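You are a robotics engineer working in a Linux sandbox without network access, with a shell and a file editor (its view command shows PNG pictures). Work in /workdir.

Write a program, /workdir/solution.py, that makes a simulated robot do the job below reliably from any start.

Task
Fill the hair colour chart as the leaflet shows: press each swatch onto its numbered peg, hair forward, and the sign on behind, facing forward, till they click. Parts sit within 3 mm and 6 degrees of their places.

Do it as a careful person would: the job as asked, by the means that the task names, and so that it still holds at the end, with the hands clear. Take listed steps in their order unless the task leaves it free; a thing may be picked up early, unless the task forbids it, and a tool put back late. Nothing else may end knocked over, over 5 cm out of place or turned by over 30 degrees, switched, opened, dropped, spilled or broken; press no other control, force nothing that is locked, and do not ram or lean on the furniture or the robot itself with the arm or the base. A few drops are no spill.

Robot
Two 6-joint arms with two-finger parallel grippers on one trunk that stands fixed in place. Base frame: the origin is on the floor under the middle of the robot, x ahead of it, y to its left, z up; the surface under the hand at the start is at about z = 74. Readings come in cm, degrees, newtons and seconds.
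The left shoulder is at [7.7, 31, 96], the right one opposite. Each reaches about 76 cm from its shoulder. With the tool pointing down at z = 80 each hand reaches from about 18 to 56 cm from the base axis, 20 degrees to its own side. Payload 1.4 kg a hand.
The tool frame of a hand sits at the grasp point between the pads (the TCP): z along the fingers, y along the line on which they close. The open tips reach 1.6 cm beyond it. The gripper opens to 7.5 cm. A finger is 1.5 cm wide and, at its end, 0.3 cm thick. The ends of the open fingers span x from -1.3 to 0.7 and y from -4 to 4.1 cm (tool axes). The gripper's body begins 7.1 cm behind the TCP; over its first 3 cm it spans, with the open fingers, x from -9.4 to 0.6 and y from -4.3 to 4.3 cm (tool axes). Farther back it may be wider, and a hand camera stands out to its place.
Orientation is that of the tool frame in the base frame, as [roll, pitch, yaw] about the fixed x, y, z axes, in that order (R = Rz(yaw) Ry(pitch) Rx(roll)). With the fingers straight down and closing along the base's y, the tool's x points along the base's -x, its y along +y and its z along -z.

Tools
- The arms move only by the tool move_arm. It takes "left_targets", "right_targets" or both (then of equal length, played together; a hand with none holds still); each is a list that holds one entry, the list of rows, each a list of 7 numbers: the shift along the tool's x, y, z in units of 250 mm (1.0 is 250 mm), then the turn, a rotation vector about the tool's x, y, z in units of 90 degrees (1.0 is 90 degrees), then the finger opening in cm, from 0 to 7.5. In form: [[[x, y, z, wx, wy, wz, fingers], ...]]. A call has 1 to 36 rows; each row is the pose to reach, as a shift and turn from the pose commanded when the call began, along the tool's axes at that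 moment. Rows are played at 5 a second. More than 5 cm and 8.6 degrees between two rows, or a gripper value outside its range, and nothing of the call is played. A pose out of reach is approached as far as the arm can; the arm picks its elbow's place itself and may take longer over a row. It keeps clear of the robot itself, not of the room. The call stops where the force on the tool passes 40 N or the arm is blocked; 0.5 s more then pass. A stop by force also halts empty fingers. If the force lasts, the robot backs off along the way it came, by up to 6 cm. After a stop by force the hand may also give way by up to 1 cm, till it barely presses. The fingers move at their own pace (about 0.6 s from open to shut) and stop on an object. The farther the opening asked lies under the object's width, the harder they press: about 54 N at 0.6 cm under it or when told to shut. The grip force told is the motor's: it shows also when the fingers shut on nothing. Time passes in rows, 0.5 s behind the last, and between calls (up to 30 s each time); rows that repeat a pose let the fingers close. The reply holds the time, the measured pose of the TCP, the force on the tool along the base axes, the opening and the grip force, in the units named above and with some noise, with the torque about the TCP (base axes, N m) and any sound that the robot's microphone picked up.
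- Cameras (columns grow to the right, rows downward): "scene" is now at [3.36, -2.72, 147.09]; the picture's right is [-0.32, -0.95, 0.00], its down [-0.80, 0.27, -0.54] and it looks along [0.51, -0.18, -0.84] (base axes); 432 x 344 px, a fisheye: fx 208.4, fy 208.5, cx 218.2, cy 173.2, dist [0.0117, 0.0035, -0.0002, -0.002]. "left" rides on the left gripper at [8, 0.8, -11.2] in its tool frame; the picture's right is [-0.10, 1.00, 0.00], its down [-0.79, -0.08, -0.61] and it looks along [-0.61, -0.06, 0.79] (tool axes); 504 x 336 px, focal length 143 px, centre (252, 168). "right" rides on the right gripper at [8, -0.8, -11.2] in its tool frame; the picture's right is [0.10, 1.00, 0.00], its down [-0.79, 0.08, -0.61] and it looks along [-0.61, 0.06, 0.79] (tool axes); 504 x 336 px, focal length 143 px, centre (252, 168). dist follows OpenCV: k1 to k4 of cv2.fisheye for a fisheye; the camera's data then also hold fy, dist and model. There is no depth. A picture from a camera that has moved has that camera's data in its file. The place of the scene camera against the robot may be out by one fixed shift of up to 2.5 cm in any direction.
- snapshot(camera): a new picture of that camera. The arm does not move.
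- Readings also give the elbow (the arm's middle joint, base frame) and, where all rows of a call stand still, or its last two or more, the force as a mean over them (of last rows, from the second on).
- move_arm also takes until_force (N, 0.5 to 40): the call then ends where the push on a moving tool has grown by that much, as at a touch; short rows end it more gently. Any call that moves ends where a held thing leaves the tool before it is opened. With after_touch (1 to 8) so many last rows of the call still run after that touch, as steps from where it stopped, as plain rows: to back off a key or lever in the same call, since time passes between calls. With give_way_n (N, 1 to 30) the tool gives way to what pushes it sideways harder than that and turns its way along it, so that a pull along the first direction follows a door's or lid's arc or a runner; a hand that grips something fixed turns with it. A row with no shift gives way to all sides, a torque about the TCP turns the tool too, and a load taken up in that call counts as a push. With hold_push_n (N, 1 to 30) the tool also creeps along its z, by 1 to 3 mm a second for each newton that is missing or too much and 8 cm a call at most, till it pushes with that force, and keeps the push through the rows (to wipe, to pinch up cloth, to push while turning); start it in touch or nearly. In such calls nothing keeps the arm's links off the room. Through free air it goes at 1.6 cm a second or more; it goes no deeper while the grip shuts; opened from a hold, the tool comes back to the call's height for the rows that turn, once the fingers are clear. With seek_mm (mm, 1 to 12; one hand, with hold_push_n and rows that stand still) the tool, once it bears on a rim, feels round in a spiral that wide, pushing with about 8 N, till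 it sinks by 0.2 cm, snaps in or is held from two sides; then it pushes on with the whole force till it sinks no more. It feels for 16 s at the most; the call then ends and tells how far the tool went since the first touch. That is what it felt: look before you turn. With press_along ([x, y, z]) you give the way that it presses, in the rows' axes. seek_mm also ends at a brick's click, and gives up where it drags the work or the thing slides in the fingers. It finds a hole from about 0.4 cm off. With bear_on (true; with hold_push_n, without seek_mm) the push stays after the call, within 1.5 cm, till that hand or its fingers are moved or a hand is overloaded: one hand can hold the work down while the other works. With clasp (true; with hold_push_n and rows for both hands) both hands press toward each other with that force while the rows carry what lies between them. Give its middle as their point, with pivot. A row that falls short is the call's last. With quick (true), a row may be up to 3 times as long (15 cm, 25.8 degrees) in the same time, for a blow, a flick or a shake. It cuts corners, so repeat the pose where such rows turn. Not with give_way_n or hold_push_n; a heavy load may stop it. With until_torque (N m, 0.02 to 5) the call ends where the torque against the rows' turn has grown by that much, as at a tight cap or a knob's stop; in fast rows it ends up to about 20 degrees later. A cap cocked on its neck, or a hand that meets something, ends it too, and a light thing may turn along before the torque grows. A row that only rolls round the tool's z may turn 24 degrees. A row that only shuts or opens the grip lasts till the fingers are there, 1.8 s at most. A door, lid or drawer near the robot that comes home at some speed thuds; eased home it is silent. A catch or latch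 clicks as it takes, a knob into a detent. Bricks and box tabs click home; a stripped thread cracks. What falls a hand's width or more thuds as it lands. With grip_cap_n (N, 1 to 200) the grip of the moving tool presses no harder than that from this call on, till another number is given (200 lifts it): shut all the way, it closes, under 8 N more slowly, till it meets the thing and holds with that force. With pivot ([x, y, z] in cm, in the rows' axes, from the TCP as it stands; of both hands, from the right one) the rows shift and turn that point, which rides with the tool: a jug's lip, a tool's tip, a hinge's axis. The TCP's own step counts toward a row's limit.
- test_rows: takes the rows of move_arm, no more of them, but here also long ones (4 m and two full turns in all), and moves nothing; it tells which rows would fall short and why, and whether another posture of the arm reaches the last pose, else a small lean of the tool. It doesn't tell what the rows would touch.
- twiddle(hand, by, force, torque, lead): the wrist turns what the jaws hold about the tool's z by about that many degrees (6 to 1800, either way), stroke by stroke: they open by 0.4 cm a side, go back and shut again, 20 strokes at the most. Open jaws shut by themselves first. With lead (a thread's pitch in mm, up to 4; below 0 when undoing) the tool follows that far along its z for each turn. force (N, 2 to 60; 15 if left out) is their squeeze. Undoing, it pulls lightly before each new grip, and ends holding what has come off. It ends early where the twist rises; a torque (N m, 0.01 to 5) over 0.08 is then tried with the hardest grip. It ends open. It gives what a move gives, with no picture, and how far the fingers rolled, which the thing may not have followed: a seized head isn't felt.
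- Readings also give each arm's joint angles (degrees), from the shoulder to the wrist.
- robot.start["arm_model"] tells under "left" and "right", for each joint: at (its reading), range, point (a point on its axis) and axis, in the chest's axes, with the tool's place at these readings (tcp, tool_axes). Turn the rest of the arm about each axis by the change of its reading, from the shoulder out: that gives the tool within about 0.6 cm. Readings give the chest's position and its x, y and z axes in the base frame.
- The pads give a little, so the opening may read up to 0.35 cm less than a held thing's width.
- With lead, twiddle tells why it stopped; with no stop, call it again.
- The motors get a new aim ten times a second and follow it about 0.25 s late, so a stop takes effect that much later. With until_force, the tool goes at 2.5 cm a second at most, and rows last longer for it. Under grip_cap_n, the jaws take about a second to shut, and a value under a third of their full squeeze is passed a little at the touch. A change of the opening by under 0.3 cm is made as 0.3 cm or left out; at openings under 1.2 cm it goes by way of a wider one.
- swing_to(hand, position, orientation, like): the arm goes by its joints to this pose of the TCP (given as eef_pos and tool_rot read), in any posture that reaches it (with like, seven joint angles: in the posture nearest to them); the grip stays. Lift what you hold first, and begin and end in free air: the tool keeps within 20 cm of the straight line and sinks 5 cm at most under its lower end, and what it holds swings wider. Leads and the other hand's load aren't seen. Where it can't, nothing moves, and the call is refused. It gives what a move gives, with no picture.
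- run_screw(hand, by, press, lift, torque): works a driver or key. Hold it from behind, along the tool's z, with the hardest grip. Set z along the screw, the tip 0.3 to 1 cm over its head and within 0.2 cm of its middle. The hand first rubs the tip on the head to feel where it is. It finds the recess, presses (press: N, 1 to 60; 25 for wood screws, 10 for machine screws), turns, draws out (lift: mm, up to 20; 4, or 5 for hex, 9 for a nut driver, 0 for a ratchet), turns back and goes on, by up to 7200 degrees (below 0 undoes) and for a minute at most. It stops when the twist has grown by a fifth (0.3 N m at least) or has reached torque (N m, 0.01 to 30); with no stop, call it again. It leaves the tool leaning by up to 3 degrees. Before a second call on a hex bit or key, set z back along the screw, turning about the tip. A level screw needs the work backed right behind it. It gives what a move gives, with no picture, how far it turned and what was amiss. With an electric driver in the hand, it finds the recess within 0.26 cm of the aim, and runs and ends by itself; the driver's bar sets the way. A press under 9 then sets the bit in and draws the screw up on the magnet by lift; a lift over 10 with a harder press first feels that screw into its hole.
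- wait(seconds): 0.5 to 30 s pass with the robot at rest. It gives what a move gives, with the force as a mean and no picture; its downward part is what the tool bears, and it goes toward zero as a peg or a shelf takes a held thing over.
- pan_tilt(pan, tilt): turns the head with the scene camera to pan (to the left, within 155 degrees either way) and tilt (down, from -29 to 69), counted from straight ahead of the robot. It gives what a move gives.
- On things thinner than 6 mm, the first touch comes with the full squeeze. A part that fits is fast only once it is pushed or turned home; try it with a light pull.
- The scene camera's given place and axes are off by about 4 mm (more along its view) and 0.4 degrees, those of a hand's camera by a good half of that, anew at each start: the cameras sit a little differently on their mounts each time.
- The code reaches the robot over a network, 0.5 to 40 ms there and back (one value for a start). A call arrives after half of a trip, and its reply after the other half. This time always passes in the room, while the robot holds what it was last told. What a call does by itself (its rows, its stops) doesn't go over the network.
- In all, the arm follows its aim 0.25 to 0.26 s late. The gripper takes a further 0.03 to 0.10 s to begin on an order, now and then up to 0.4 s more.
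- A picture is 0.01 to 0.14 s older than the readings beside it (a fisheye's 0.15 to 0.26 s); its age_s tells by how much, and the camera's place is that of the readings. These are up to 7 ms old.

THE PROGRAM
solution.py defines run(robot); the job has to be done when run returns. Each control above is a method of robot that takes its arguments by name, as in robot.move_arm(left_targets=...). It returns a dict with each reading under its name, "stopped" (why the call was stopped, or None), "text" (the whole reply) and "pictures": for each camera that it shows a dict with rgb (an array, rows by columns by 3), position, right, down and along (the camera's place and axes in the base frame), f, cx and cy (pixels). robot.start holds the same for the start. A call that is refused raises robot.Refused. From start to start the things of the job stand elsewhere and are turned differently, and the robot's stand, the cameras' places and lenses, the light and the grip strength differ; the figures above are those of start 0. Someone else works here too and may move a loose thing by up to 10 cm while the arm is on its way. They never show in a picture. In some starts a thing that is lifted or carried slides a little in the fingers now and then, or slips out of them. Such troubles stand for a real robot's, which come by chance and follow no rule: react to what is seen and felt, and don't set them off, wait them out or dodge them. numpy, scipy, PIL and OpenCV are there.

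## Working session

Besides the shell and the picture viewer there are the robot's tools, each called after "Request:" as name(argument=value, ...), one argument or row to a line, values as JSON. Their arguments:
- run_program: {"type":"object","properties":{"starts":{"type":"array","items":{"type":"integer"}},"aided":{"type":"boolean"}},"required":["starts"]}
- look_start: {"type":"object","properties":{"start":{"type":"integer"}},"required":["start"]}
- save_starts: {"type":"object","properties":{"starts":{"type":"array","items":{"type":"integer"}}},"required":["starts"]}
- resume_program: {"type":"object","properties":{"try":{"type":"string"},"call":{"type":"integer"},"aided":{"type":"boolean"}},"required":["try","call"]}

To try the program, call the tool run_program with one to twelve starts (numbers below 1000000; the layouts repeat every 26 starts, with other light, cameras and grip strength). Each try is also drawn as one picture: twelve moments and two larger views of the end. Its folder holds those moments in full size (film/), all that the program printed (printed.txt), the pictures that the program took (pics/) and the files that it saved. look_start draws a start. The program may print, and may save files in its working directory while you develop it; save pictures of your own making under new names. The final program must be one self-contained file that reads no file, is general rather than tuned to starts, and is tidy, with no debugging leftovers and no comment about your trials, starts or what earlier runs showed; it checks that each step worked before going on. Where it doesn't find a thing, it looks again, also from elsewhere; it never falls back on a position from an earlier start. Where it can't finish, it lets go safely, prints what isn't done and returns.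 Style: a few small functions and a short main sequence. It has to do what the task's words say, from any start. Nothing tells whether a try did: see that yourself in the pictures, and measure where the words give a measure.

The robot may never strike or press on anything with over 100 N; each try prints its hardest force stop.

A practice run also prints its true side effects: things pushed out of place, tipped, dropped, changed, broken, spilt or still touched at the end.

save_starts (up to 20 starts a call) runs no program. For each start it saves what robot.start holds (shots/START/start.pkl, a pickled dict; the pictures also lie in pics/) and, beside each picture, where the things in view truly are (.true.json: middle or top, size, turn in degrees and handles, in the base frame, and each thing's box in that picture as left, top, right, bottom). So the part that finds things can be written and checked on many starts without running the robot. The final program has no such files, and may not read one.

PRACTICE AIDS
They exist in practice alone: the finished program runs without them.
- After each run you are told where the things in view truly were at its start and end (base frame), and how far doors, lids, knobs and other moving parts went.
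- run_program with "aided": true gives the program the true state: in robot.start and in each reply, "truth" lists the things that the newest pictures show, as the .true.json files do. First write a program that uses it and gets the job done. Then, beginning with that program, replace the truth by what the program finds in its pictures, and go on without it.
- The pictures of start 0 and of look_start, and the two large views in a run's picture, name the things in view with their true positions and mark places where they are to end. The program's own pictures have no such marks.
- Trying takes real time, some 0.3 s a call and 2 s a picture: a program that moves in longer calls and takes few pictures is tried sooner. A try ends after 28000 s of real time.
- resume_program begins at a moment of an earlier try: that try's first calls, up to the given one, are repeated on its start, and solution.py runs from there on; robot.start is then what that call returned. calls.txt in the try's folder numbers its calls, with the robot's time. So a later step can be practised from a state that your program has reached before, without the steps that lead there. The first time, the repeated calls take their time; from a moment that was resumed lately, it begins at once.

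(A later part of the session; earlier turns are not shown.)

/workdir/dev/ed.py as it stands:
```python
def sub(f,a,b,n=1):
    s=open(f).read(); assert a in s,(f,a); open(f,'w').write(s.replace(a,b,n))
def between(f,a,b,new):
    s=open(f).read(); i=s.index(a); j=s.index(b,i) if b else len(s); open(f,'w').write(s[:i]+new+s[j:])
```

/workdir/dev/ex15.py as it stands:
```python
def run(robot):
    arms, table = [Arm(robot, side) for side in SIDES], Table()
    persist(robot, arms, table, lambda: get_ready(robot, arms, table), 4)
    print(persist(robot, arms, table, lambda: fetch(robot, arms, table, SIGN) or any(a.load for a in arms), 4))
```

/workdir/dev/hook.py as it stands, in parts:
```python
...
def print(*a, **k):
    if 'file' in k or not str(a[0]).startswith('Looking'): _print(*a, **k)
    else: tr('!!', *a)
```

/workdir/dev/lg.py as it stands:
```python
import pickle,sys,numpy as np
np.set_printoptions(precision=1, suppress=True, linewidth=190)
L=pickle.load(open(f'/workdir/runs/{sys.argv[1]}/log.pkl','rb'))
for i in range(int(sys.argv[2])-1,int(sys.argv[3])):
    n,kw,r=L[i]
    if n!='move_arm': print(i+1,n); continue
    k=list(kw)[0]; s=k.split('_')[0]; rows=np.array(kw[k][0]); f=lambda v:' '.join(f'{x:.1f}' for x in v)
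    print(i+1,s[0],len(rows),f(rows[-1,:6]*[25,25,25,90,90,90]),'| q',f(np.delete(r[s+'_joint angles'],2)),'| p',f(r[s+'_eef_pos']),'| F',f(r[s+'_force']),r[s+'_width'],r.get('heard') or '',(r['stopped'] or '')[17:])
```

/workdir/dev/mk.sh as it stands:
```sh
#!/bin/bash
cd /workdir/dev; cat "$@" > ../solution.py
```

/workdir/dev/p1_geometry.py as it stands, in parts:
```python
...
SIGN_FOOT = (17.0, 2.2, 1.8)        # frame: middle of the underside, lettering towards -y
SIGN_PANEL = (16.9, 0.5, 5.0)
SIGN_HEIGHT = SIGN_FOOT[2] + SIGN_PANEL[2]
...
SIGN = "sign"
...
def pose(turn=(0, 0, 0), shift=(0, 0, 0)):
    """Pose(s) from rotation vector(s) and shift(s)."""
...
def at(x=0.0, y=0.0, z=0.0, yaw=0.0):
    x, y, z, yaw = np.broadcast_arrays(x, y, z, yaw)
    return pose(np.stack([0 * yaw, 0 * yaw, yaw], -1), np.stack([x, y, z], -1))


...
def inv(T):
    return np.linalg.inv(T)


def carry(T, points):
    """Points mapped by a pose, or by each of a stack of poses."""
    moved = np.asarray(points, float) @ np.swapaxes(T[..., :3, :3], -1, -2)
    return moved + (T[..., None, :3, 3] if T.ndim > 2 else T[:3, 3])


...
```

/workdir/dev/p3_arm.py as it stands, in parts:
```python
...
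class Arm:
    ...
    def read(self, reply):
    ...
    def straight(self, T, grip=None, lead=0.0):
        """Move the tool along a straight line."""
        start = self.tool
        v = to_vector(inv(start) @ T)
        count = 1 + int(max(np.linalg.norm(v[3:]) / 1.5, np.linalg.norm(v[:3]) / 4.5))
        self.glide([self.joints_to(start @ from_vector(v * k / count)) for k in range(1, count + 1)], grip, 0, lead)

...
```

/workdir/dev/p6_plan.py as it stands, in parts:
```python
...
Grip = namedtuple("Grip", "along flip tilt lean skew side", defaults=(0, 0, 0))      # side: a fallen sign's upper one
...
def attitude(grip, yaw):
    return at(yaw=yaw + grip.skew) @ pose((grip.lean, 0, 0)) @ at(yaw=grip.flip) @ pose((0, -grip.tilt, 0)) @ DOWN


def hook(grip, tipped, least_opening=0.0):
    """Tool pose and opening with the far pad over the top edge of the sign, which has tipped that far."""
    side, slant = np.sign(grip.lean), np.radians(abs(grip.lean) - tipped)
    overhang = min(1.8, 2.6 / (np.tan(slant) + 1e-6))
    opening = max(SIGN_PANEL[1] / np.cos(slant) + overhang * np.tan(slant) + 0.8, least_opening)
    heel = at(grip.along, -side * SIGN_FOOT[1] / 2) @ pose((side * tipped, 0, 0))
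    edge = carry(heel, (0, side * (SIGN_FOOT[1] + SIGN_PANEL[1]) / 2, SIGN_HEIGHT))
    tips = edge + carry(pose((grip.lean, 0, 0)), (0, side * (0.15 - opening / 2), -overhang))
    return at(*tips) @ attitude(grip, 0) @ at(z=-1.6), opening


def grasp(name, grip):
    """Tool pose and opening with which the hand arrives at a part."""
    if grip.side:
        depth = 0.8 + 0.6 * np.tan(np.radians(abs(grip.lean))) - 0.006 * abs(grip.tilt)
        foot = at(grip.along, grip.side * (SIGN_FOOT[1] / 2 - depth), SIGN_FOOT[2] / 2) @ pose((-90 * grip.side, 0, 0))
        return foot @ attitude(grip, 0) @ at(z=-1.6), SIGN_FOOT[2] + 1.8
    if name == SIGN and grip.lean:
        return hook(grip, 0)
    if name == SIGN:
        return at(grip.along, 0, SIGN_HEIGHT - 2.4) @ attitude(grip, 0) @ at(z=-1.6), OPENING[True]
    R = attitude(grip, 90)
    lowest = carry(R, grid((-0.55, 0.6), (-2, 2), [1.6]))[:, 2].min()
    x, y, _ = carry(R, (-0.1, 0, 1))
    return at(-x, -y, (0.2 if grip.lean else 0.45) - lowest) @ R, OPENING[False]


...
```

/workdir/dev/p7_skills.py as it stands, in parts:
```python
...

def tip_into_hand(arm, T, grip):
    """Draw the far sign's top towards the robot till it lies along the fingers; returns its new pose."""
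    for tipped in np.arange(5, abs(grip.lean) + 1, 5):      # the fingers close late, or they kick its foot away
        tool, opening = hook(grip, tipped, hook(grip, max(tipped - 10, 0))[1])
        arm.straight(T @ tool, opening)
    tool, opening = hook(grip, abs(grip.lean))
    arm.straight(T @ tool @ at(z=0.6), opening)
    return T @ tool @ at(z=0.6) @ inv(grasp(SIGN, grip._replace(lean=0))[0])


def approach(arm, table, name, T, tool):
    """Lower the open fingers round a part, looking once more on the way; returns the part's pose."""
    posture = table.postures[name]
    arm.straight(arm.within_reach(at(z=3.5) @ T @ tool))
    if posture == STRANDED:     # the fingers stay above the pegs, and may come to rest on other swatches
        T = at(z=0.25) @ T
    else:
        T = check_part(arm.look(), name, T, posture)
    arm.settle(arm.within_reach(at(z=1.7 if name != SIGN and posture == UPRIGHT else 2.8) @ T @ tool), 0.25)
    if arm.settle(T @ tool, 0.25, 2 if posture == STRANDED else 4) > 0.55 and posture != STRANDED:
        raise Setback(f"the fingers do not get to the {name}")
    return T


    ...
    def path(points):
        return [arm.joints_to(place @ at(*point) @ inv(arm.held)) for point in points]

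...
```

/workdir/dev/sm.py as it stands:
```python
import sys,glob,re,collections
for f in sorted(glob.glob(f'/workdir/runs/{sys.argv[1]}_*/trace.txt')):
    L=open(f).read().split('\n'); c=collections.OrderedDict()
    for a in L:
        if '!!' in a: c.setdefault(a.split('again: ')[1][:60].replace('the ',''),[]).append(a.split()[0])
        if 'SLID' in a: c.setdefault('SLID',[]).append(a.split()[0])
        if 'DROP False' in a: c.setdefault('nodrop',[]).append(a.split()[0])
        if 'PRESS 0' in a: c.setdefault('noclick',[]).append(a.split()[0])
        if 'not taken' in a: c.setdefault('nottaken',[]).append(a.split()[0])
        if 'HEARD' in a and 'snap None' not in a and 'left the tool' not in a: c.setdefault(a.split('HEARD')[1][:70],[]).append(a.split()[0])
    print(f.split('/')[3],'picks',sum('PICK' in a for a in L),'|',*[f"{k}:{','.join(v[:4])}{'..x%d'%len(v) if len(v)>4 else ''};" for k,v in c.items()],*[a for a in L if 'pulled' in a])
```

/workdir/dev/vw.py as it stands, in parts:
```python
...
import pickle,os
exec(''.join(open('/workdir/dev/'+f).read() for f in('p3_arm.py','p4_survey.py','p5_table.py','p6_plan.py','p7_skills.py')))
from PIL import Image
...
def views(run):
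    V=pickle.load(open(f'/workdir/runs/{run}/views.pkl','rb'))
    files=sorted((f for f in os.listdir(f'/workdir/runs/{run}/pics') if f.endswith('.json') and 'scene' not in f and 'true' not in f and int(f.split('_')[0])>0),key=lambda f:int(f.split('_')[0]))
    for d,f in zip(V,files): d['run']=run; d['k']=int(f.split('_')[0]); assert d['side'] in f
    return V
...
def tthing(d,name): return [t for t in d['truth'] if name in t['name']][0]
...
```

```bash
cd /workdir/dev; python - <<'E'
from ed import *
s=open('p6_plan.py').read()
a=s.index('def hook('); b=s.index('def grasp(')
s=s[:a]+'''def tipped(grip, angle):
    """The sign's pose when it has tipped by this angle towards a hand with this grip."""
    side = np.sign(grip.lean)
    heel = at(y=-side * SIGN_FOOT[1] / 2)
    return heel @ pose((side * angle, 0, 0)) @ inv(heel)


def hook(grip, angle):
    """Tool pose and opening with the far pad over the top edge of the sign, which has tipped by this angle."""
    side, slant = np.sign(grip.lean), np.radians(abs(grip.lean))
    overhang = min(1.8, 2.6 / np.tan(slant))
    opening = SIGN_PANEL[1] / np.cos(slant) + overhang * np.tan(slant) + 0.8
    edge = carry(tipped(grip, angle), (grip.along, side * SIGN_PANEL[1] / 2, SIGN_HEIGHT))
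    tips = edge + carry(pose((grip.lean, 0, 0)), (0, side * (0.15 - opening / 2), -overhang))
    return at(*tips) @ attitude(grip, 0) @ at(z=-1.6), opening


'''+s[b:]
open('p6_plan.py','w').write(s)
s=open('p7_skills.py').read()
a=s.index('def tip_into_hand('); b=s.index('def approach(')
s=s[:a]+'''def tip_into_hand(arm, T, grip):
    """Draw the far sign's top towards the robot till the fingers can close on it; returns its new pose."""
    for angle in np.arange(5, 0.7 * abs(grip.lean), 5):
        arm.straight(T @ hook(grip, angle)[0])
    T = T @ tipped(grip, abs(grip.lean))
    arm.straight(T @ grasp(SIGN, grip._replace(lean=0))[0], 0.6 * arm.opening)
    return T


'''+s[b:]
open('p7_skills.py','w').write(s)
E
python - <<'E'
import sys; sys.path.insert(0,'/workdir/dev')
from vw import *
for lean in (15,20,35,45,60,-45):
    g=Grip(2.5,180,15,lean); A=np.arange(0,0.7*abs(lean),5)
    print(lean,round(hook(g,0)[1],2),[carry(hook(g,a)[0],(0,0,1.6))[1:].round(2).tolist() for a in A[[0,-2,-1]]],carry(tipped(g,abs(lean))@grasp(SIGN,g._replace(lean=0))[0],(0,0,1.6)).round(2))
E
sed -i 's/for a in arms), 4))/for a in arms), 3))/' ex15.py; ./mk.sh p[1-8]_*.py ex15.py hook.py; head -30 ../runs/045_start210/trace.txt | cut -c1-170; python t26.py 045_start210 11
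```

```text
15 1.8 [[-0.01, 4.87], [-0.61, 4.96], [-1.21, 5.0]] [ 2.5  -1.18  4.53]
20 1.99 [[0.07, 4.82], [-0.52, 4.91], [-1.13, 4.95]] [ 2.5  -1.57  4.51]
35 2.67 [[0.31, 4.65], [-1.49, 4.76], [-2.1, 4.7]] [ 2.5  -2.72  4.24]
45 3.31 [[0.46, 4.46], [-2.54, 4.4], [-3.12, 4.23]] [ 2.5  -3.43  3.89]
60 4.4 [[0.52, 4.27], [-3.62, 3.82], [-4.16, 3.55]] [ 2.5  -4.36  3.15]
-45 3.31 [[-0.46, 4.46], [2.54, 4.4], [3.12, 4.23]] [2.5  3.43 3.89]
7 survey [50.4   0.29] -89 missing [] tilted [] off ['platinum']
40   SETBACK in calibrate the left arm's views of the board do not agree share 0.27/115
40 !! Looking again: the left arm's views of the board do not agree
46 survey [42.29  1.78] -88 missing [] tilted [] off ['platinum']
80 calib left [ 0.41 -0.1   0.    1.17  1.04 -0.64  0.38 -0.72 -0.53  4.52  0.48  1.32  0.06  0.07  0.41  0.18]
115 calib right [-0.19 -0.99  0.   -0.77  1.49 -0.01  0.59  0.02  0.09 -1.28  1.94 -1.37  0.05  0.07  0.28  0.05]
121 survey [42.29  1.78] -88 missing [] tilted [] off ['platinum']
121 PICK sign right (-2, 180, 0, 60, 0, 0)
125  part ['0.99/114', '0.26/27', '0.61/63'] [-2.65 -0.2  -0.31 -0.14]  
128  part2 share 0.97/112 [-0.14  0.02  0.05  0.07]
147   SETBACK in pick the fingers missed the sign share 0.97/112
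147 !! Looking again: the fingers missed the sign
155 survey [42.29  1.78] -88 missing [] tilted [] off ['platinum']
155 PICK sign right (-2, 0, 15, 60, 0, 0)
158  part ['1.00/96', '0.26/27', '0.61/59'] [ 0.12  0.12  0.07 -0.05]  
161  part2 share 0.96/115 [0.   0.02 0.02 0.12]
177   SETBACK in pick the fingers missed the sign share 0.96/115
177 !! Looking again: the fingers missed the sign
184 survey [42.29  1.77] -88 missing [] tilted [] off ['platinum']
184 PICK sign right (-2, 180, 0, 60, 0, 0)
189  part ['0.99/108', '0.32/31', '0.68/66'] [-0.02 -0.13 -0.08  0.07]  
192  part2 share 0.95/114 [-0.09 -0.03  0.03 -0.  ]
209   SETBACK in pick the fingers missed the sign share 0.95/114
209 !! Looking again: the fingers missed the sign
217 survey [42.29  1.78] -88 missing [] tilted [] off ['platinum']
217 PICK sign right (-2, 0, 15, 60, 0, 0)
220  part ['0.98/97', '0.26/24', '0.52/54'] [ 0.17  0.15  0.09 -0.06]  
223  part2 share 1.00/120 [-0.14  0.09  0.01  0.08]
240  held 0.43 [ 0.    0.05 -0.    0.08  0.   -0.2 ]
10 fingers 1.0 60 [-0.04 -0.04  0.02 -0.03  0.07 -0.01]
12 left 0.97 564 [ 2.95 -0.47  0.89  1.59  1.5  -0.45] [-6. 56. 48. 65.  9. 12.]
15 left 0.39 190 [ 0.52 -0.53  1.6  -1.63  0.91  0.39] [-43.  41.  88.  21.  -9.   5.]
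18 left 0.44 172 [ 0.14  0.1   1.41 -1.74  0.87  0.39] [-54.  59.  47.  79.  -7.  53.]
21 left 0.42 200 [ 0.02  0.27  1.31 -1.87  0.87  0.4 ] [-40.  28.  97.  58.  -4.  73.]
24 left 0.2 102 [ 2.45 -6.78  4.9   1.75  1.22  1.66] [-21.  45.  71.  78.  35. 105.]
27 left 0.43 207 [ 0.22  0.21  1.39 -2.03  0.72  0.51] [-19.  17. 122.  30.  37.  64.]
31 left 0.26 158 [-9.12  3.84  7.51 -2.81 -1.97 -1.91] [-49.  22. 108.  34. -34. -75.]
34 left 0.42 210 [ 1.06  0.12  1.79 -1.79  0.96  0.73] [-25.   6. 132.  31.   5. -85.]
37 left 0.36 146 [-0.28 -0.05  1.43 -1.66  1.14  0.02] [-16.  55.  54.  63.  13. -99.]
40 left 0.27 115 [ 1.52 -1.59 -0.98 -0.85  0.37  1.28] [ -42.   56.   51.   81.  -34. -107.]
```

Request:
run_program(
  starts=[210,2,214,21,218,204],
  aided=true,
)

```text
start 210: the program ran to its end; ended at 217 s after 131 calls; force stops 0; side effects: chart sign is still touched; picture: runs/047_start210/film.png
truly, at the start (base frame, cm): colour chart board middle [50.9, -0.9, 75.1], turned -90.0 degrees; rose pink hair swatch middle [39.4, 21.1, 74.9], turned -21.0 degrees; copper hair swatch middle [44.8, 28.4, 74.9], turned -92.0 degrees; teal hair swatch middle [41.6, 36.6, 74.9], turned -91.0 degrees; platinum hair swatch middle [52.6, 20.5, 74.9], turned 82.0 degrees; cherry red hair swatch middle [58.9, 26.4, 74.9], turned 92.0 degrees; black hair swatch middle [59.3, 37.2, 74.9], turned -68.0 degrees; moss green hair swatch middle [39.1, -21.0, 74.9], turned -101.0 degrees; golden hair swatch middle [41.2, -27.1, 74.9], turned -99.0 degrees; violet hair swatch middle [47.1, -38.9, 74.9], turned -64.0 degrees; chestnut hair swatch middle [59.9, -20.0, 74.9], turned -83.0 degrees; ink blue hair swatch middle [63.0, -28.3, 74.9],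 turned -107.0 degrees; slate grey hair swatch middle [52.2, -28.2, 74.9], turned -70.0 degrees; hair colour sign middle [79.1, -22.3, 77.4], turned -76.0 degrees
truly, at the end (base frame, cm): colour chart board middle [44.2, 1.6, 75.1], turned -89.0 degrees; rose pink hair swatch middle [39.4, 21.1, 74.9], turned -21.0 degrees; copper hair swatch middle [44.8, 28.4, 74.9], turned -92.0 degrees; teal hair swatch middle [41.6, 36.6, 74.9], turned -91.0 degrees; platinum hair swatch middle [52.6, 20.5, 74.9], turned 82.0 degrees; cherry red hair swatch middle [58.9, 26.4, 74.9], turned 92.0 degrees; black hair swatch middle [59.3, 37.2, 74.9], turned -68.0 degrees; moss green hair swatch middle [39.1, -21.0, 74.9], turned -101.0 degrees; golden hair swatch middle [41.2, -27.1, 74.9], turned -99.0 degrees; violet hair swatch middle [47.1, -38.9, 74.9], turned -64.0 degrees; chestnut hair swatch middle [59.9, -20.0, 74.9], turned -83.0 degrees; ink blue hair swatch middle [63.0, -28.3, 74.9], turned -107.0 degrees; slate grey hair swatch middle [52.2, -28.2, 74.9], turned -70.0 degrees; hair colour sign middle [75.2, -23.2, 78.8], turned -76.0 degrees; colour chart leaflet middle [80.5, 15.9, 87.3], turned -101.0 degrees
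True

start 2: the program ran to its end; ended at 219 s after 131 calls; force stops 0; side effects: chart sign is still touched; picture: runs/047_start2/film.png
truly, at the start (base frame, cm): colour chart board middle [50.9, -0.9, 75.1], turned -90.0 degrees; rose pink hair swatch middle [39.4, 21.1, 74.9], turned -21.0 degrees; copper hair swatch middle [44.8, 28.4, 74.9], turned -92.0 degrees; teal hair swatch middle [41.6, 36.6, 74.9], turned -91.0 degrees; platinum hair swatch middle [52.6, 20.5, 74.9], turned 82.0 degrees; cherry red hair swatch middle [58.9, 26.4, 74.9], turned 92.0 degrees; black hair swatch middle [59.3, 37.2, 74.9], turned -68.0 degrees; moss green hair swatch middle [39.1, -21.0, 74.9], turned -101.0 degrees; golden hair swatch middle [41.2, -27.1, 74.9], turned -99.0 degrees; violet hair swatch middle [47.1, -38.9, 74.9], turned -64.0 degrees; chestnut hair swatch middle [59.9, -20.0, 74.9], turned -83.0 degrees; ink blue hair swatch middle [63.0, -28.3, 74.9], turned -107.0 degrees; slate grey hair swatch middle [52.2, -28.2, 74.9], turned -70.0 degrees; hair colour sign middle [79.1, -22.3, 77.4], turned -76.0 degrees
truly, at the end (base frame, cm): colour chart board middle [44.2, 1.5, 75.1], turned -89.0 degrees; rose pink hair swatch middle [39.4, 21.1, 74.9], turned -21.0 degrees; copper hair swatch middle [44.8, 28.4, 74.9], turned -92.0 degrees; teal hair swatch middle [41.6, 36.6, 74.9], turned -91.0 degrees; platinum hair swatch middle [52.6, 20.5, 74.9], turned 82.0 degrees; cherry red hair swatch middle [58.9, 26.4, 74.9], turned 92.0 degrees; black hair swatch middle [59.3, 37.2, 74.9], turned -68.0 degrees; moss green hair swatch middle [39.1, -21.0, 74.9], turned -101.0 degrees; golden hair swatch middle [41.2,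 -27.1, 74.9], turned -99.0 degrees; violet hair swatch middle [47.1, -38.9, 74.9], turned -64.0 degrees; chestnut hair swatch middle [59.9, -20.0, 74.9], turned -83.0 degrees; ink blue hair swatch middle [63.0, -28.3, 74.9], turned -107.0 degrees; slate grey hair swatch middle [52.2, -28.2, 74.9], turned -70.0 degrees; hair colour sign middle [75.2, -23.2, 78.8], turned -76.0 degrees; colour chart leaflet middle [80.5, 15.9, 87.3], turned -101.0 degrees
True

start 214: the program ran to its end; ended at 217 s after 128 calls; force stops 0; side effects: chart sign is still touched; picture: runs/047_start214/film.png
truly, at the start (base frame, cm): colour chart board middle [48.6, 0.4, 75.1], turned -91.0 degrees; rose pink hair swatch middle [37.3, 20.5, 74.9], turned -82.0 degrees; copper hair swatch middle [39.6, 26.8, 74.9], turned -79.0 degrees; teal hair swatch middle [44.2, 36.3, 74.9], turned -110.0 degrees; platinum hair swatch middle [55.9, 20.1, 74.9], turned -98.0 degrees; cherry red hair swatch middle [53.5, 26.5, 74.9], turned -66.0 degrees; black hair swatch middle [57.4, 34.6, 74.9], turned 42.0 degrees; moss green hair swatch middle [41.7, -21.0, 74.9], turned -96.0 degrees; golden hair swatch middle [43.0, -27.3, 74.9], turned -115.0 degrees; violet hair swatch middle [35.5, -36.4, 74.9], turned -59.0 degrees; chestnut hair swatch middle [59.1, -21.3, 74.9], turned -120.0 degrees; ink blue hair swatch middle [54.7, -28.7, 74.9], turned -92.0 degrees; slate grey hair swatch middle [65.3, -35.5, 74.9], turned -84.0 degrees; hair colour sign middle [73.2, -19.7, 77.4], turned -61.0 degrees
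truly, at the end (base frame, cm): colour chart board middle [44.6, 1.5, 75.1], turned -90.0 degrees; rose pink hair swatch middle [37.3, 20.5, 74.9], turned -82.0 degrees; copper hair swatch middle [39.6, 26.8, 74.9], turned -79.0 degrees; teal hair swatch middle [44.2, 36.3, 74.9], turned -110.0 degrees; platinum hair swatch middle [55.9, 20.1, 74.9], turned -98.0 degrees; cherry red hair swatch middle [53.5, 26.5, 74.9], turned -66.0 degrees; black hair swatch middle [57.4, 34.6, 74.9], turned 42.0 degrees; moss green hair swatch middle [41.7, -21.0, 74.9], turned -96.0 degrees; golden hair swatch middle [43.0, -27.3, 74.9], turned -115.0 degrees; violet hair swatch middle [35.5, -36.4, 74.9], turned -59.0 degrees; chestnut hair swatch middle [59.1, -21.3, 74.9], turned -120.0 degrees; ink blue hair swatch middle [54.7, -28.7, 74.9], turned -92.0 degrees; slate grey hair swatch middle [65.3, -35.5, 74.9], turned -84.0 degrees; hair colour sign middle [70.2, -20.9, 79.5], turned -60.0 degrees; colour chart leaflet middle [78.4, 18.1, 87.3], turned -95.0 degrees
True

start 21: the program ran to its end; ended at 235 s after 143 calls; force stops 0; side effects: chart sign is still touched; picture: runs/047_start21/film.png
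truly, at the start (base frame, cm): colour chart board middle [53.2, 4.1, 75.1], turned 19.0 degrees; rose pink hair swatch middle [52.0, 27.8, 74.9], turned 87.0 degrees; copper hair swatch middle [51.9, 32.8, 74.9], turned -90.0 degrees; teal hair swatch middle [39.0, 34.2, 74.9], turned -71.0 degrees; platinum hair swatch middle [67.3, 24.3, 74.9], turned -100.0 degrees; cherry red hair swatch middle [63.2, 33.3, 74.9], turned -88.0 degrees; black hair swatch middle [52.5, 44.3, 74.9], turned -69.0 degrees; moss green hair swatch middle [51.6, -17.2, 74.9], turned -91.0 degrees; golden hair swatch middle [45.7, -22.5, 74.9], turned -104.0 degrees; violet hair swatch middle [48.1, -31.3, 74.9], turned -62.0 degrees; chestnut hair swatch middle [61.1, -15.7, 74.9], turned -92.0 degrees; ink blue hair swatch middle [62.6, -22.4, 74.9], turned 67.0 degrees; slate grey hair swatch middle [57.8, -32.5, 74.9], turned -72.0 degrees; hair colour sign middle [77.5, -14.1, 77.4], turned -105.0 degrees
truly, at the end (base frame, cm): colour chart board middle [43.0, 3.2, 75.1], turned 22.0 degrees; rose pink hair swatch middle [52.0, 27.8, 74.9], turned 87.0 degrees; copper hair swatch middle [51.9, 32.8, 74.9], turned -90.0 degrees; teal hair swatch middle [39.0, 34.2, 74.9], turned -71.0 degrees; platinum hair swatch middle [67.3, 24.3, 74.9], turned -100.0 degrees; cherry red hair swatch middle [63.2, 33.3, 74.9], turned -88.0 degrees; black hair swatch middle [52.5, 44.3, 74.9], turned -69.0 degrees; moss green hair swatch middle [51.6, -17.2, 74.9], turned -91.0 degrees; golden hair swatch middle [45.7, -22.5, 74.9], turned -104.0 degrees; violet hair swatch middle [48.1, -31.3, 74.9], turned -62.0 degrees; chestnut hair swatch middle [61.1, -15.7, 74.9], turned -92.0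 degrees; ink blue hair swatch middle [62.6, -22.4, 74.9], turned 67.0 degrees; slate grey hair swatch middle [57.8, -32.5, 74.9], turned -72.0 degrees; hair colour sign middle [73.5, -13.3, 78.9], turned -105.0 degrees; colour chart leaflet middle [85.8, 20.3, 87.3], turned -91.0 degrees
True

start 218: the program ran to its end; ended at 220 s after 131 calls; force stops 0; side effects: chart sign is still touched; picture: runs/047_start218/film.png
truly, at the start (base frame, cm): colour chart board middle [45.7, 10.9, 75.1], turned -17.0 degrees; rose pink hair swatch middle [42.1, 30.0, 74.9], turned -83.0 degrees; copper hair swatch middle [42.3, 35.7, 74.9], turned -91.0 degrees; teal hair swatch middle [35.9, 43.2, 74.9], turned -54.0 degrees; platinum hair swatch middle [56.8, 31.8, 74.9], turned -106.0 degrees; cherry red hair swatch middle [53.4, 39.6, 74.9], turned -85.0 degrees; black hair swatch middle [59.6, 48.3, 74.9], turned -67.0 degrees; moss green hair swatch middle [37.0, -10.2, 74.9], turned -64.0 degrees; golden hair swatch middle [47.1, -14.0, 74.9], turned 109.0 degrees; violet hair swatch middle [39.9, -23.7, 74.9], turned 11.0 degrees; chestnut hair swatch middle [57.7, -9.2, 74.9], turned -95.0 degrees; ink blue hair swatch middle [54.8, -17.2, 74.9], turned 2.0 degrees; slate grey hair swatch middle [51.8, -28.9, 74.9], turned -75.0 degrees; hair colour sign middle [64.9, -16.7, 77.4], turned -93.0 degrees
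truly, at the end (base frame, cm): colour chart board middle [41.6, 11.7, 75.1], turned -18.0 degrees; rose pink hair swatch middle [42.1, 30.0, 74.9], turned -83.0 degrees; copper hair swatch middle [42.3, 35.7, 74.9], turned -91.0 degrees; teal hair swatch middle [35.9, 43.2, 74.9], turned -54.0 degrees; platinum hair swatch middle [56.8, 31.8, 74.9], turned -106.0 degrees; cherry red hair swatch middle [53.4, 39.6, 74.9], turned -85.0 degrees; black hair swatch middle [59.6, 48.3, 74.9], turned -67.0 degrees; moss green hair swatch middle [37.0, -10.2, 74.9], turned -64.0 degrees; golden hair swatch middle [47.1, -14.0, 74.9], turned 109.0 degrees; violet hair swatch middle [39.9, -23.7, 74.9], turned 11.0 degrees; chestnut hair swatch middle [57.7, -9.2, 74.9], turned -95.0 degrees; ink blue hair swatch middle [54.8, -17.2, 74.9], turned 2.0 degrees; slate grey hair swatch middle [51.8, -28.9, 74.9], turned -75.0 degrees; hair colour sign middle [62.7, -16.8, 80.3], turned -94.0 degrees
True

start 204: the program ran to its end; ended at 213 s after 125 calls; force stops 0; side effects: chart sign is still touched; picture: runs/047_start204/film.png
truly, at the start (base frame, cm): colour chart board middle [48.9, -1.1, 75.1], turned -90.0 degrees; rose pink hair swatch middle [52.1, 19.7, 74.9], turned -70.0 degrees; copper hair swatch middle [41.0, 25.2, 74.9], turned -100.0 degrees; teal hair swatch middle [46.7, 37.0, 74.9], turned -104.0 degrees; platinum hair swatch middle [68.6, 19.2, 74.9], turned -88.0 degrees; cherry red hair swatch middle [54.2, 29.4, 74.9], turned -116.0 degrees; black hair swatch middle [60.4, 37.8, 74.9], turned -174.0 degrees; moss green hair swatch middle [50.9, -21.1, 74.9], turned -72.0 degrees; golden hair swatch middle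 [40.2, -23.3, 74.9], turned -93.0 degrees; violet hair swatch middle [43.2, -33.1, 74.9], turned -53.0 degrees; chestnut hair swatch middle [60.4, -23.1, 74.9], turned -94.0 degrees; ink blue hair swatch middle [61.0, -29.5, 74.9], turned -96.0 degrees; slate grey hair swatch middle [54.0, -39.2, 74.9], turned -60.0 degrees; hair colour sign middle [69.2, -14.4, 77.4], turned -94.0 degrees
truly, at the end (base frame, cm): colour chart board middle [44.0, -2.6, 75.1], turned -91.0 degrees; rose pink hair swatch middle [52.1, 19.7, 74.9], turned -70.0 degrees; copper hair swatch middle [41.0, 25.2, 74.9], turned -100.0 degrees; teal hair swatch middle [46.7, 37.0, 74.9], turned -104.0 degrees; platinum hair swatch middle [68.6, 19.2, 74.9], turned -88.0 degrees; cherry red hair swatch middle [54.2, 29.4, 74.9], turned -116.0 degrees; black hair swatch middle [60.4, 37.8, 74.9], turned -174.0 degrees; moss green hair swatch middle [50.9, -21.1, 74.9], turned -72.0 degrees; golden hair swatch middle [40.2, -23.3, 74.9], turned -93.0 degrees; violet hair swatch middle [43.2, -33.1, 74.9], turned -53.0 degrees; chestnut hair swatch middle [60.4, -23.1, 74.9], turned -94.0 degrees; ink blue hair swatch middle [61.0, -29.5, 74.9], turned -96.0 degrees; slate grey hair swatch middle [54.0, -39.2, 74.9], turned -60.0 degrees; hair colour sign middle [66.7, -14.4, 80.0], turned -95.0 degrees; colour chart leaflet middle [86.7, 17.2, 87.3], turned -96.0 degrees
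True
```

```bash
cd /workdir/dev; python sm.py 047 | cut -c1-150; grep -h "PICK sign\| held" ../runs/047_*/trace.txt;  python lg.py 045_start210 8 16; python - <<'E'
import sys; sys.path.insert(0,'/workdir/dev')
from vw import *
for run in ('045_start210','047_start210','043_start210','039_start210'):
    last=None
    for d in views(run):
        t=tthing(d,'board'); c=(t['centre'],t['yaw'])
        if last is None or np.abs(np.subtract(c[0],last[0])).max()>0.5: print(run,d['n'],d['by'],c,d['tool'][:3,3].round(1)); last=c
E
```

```text
047_start2 picks 1 | 79 BOARD pulled [0. 0.] 0 [-6.  2.]
047_start204 picks 1 | 79 BOARD pulled [0. 0.] 0 [-4. -1.]
047_start21 picks 1 | 81 BOARD pulled [0. 0.] 0 [-10.  -1.]
047_start210 picks 1 | 79 BOARD pulled [0. 0.] 0 [-6.  2.]
047_start214 picks 1 | 78 BOARD pulled [0. 0.] 0 [-4.  1.]
047_start218 picks 1 | 83 BOARD pulled [0. 0.] 0 [-4.  1.]
109 PICK sign right (-2, 180, 0, 60, 0, 0)
130  held 0.45 [ 0.   -0.03 -0.    0.03  0.   -0.02]
107 PICK sign right (0, 180, 30, 30, 0, 0)
124  held 0.44 [-0.    0.19 -0.   -0.16 -0.   -0.04]
120 PICK sign right (2, 0, 0, 60, 0, 0)
142  held 0.44 [-0.   -0.02 -0.   -0.09 -0.    0.04]
109 PICK sign right (-2, 180, 0, 60, 0, 0)
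130  held 0.44 [ 0.    0.05  0.    0.03  0.   -0.03]
108 PICK sign right (-2, 0, 15, 45, 0, 0)
127  held 0.43 [ 0.   -0.1   0.    0.01  0.   -0.06]
110 PICK sign right (0, 180, 15, 25, 0, 0)
130  held 0.43 [ 0.    0.17 -0.   -0.03  0.    0.15]
8 l 23 -4.3 -39.8 10.2 13.2 -7.4 64.2 | q 6.0 56.0 48.1 64.5 81.1 -12.4 | p 55.2 23.1 86.2 | F -2.1 0.6 0.7 7.5  
9 l 1 -0.1 0.1 -0.4 -0.4 -0.5 -0.5 | q 6.0 56.1 47.7 64.8 81.1 -12.4 | p 55.2 23.2 86.4 | F 3.3 -0.8 0.9 7.5  
10 snapshot
11 l 1 -0.1 0.1 -0.2 -0.1 -0.1 -0.1 | q 5.9 56.0 47.9 64.8 81.1 -12.5 | p 55.1 23.2 86.4 | F -3.1 0.6 -0.4 7.5  
12 snapshot
13 l 16 2.4 -26.9 5.4 -7.1 -18.4 26.6 | q 42.9 40.7 87.5 21.8 99.4 -4.7 | p 44.9 -1.9 82.8 | F 2.0 -1.0 -0.9 7.5  
14 l 1 0.4 0.0 0.5 0.3 1.2 0.4 | q 42.8 40.7 87.8 21.5 99.3 -4.7 | p 44.9 -1.9 82.7 | F -0.3 0.7 -0.5 7.5  
15 snapshot
16 l 22 3.0 -5.7 -5.5 21.5 29.4 63.0 | q 53.8 58.9 47.6 79.2 97.1 -52.5 | p 36.9 -2.9 85.3 | F -1.3 2.5 0.1 7.5  
045_start210 10 find_fingers ([50.9, -0.9, 75.1], -90.0) [55.  23.3 85.5]
045_start210 15 calibrate ([42.7, 0.6, 75.1], -88.0) [44.6  0.6 81.9]
047_start210 10 find_fingers ([50.9, -0.9, 75.1], -90.0) [55.  23.5 85.4]
047_start210 113 pick ([44.2, 1.6, 75.1], -89.0) [ 77.4 -19.3  87.2]
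043_start210 10 find_fingers ([50.9, -0.9, 75.1], -90.0) [54.8 23.5 85.1]
043_start210 137 pick ([44.6, 1.4, 75.1], -89.0) [ 62.4 -28.9  83.5]
039_start210 10 find_fingers ([50.9, -0.9, 75.1], -90.0) [52.4 25.8 81.2]
039_start210 113 pick ([44.9, 0.2, 75.1], -88.0) [61.3 39.7 83.3]
```

```bash
cd /workdir/dev; ./mk.sh p[1-8]_*.py; wc -l ../solution.py; awk 'length>120' ../solution.py | wc -l; python3 -m py_compile ../solution.py && echo ok
```

```text
1600 ../solution.py
0
ok
```

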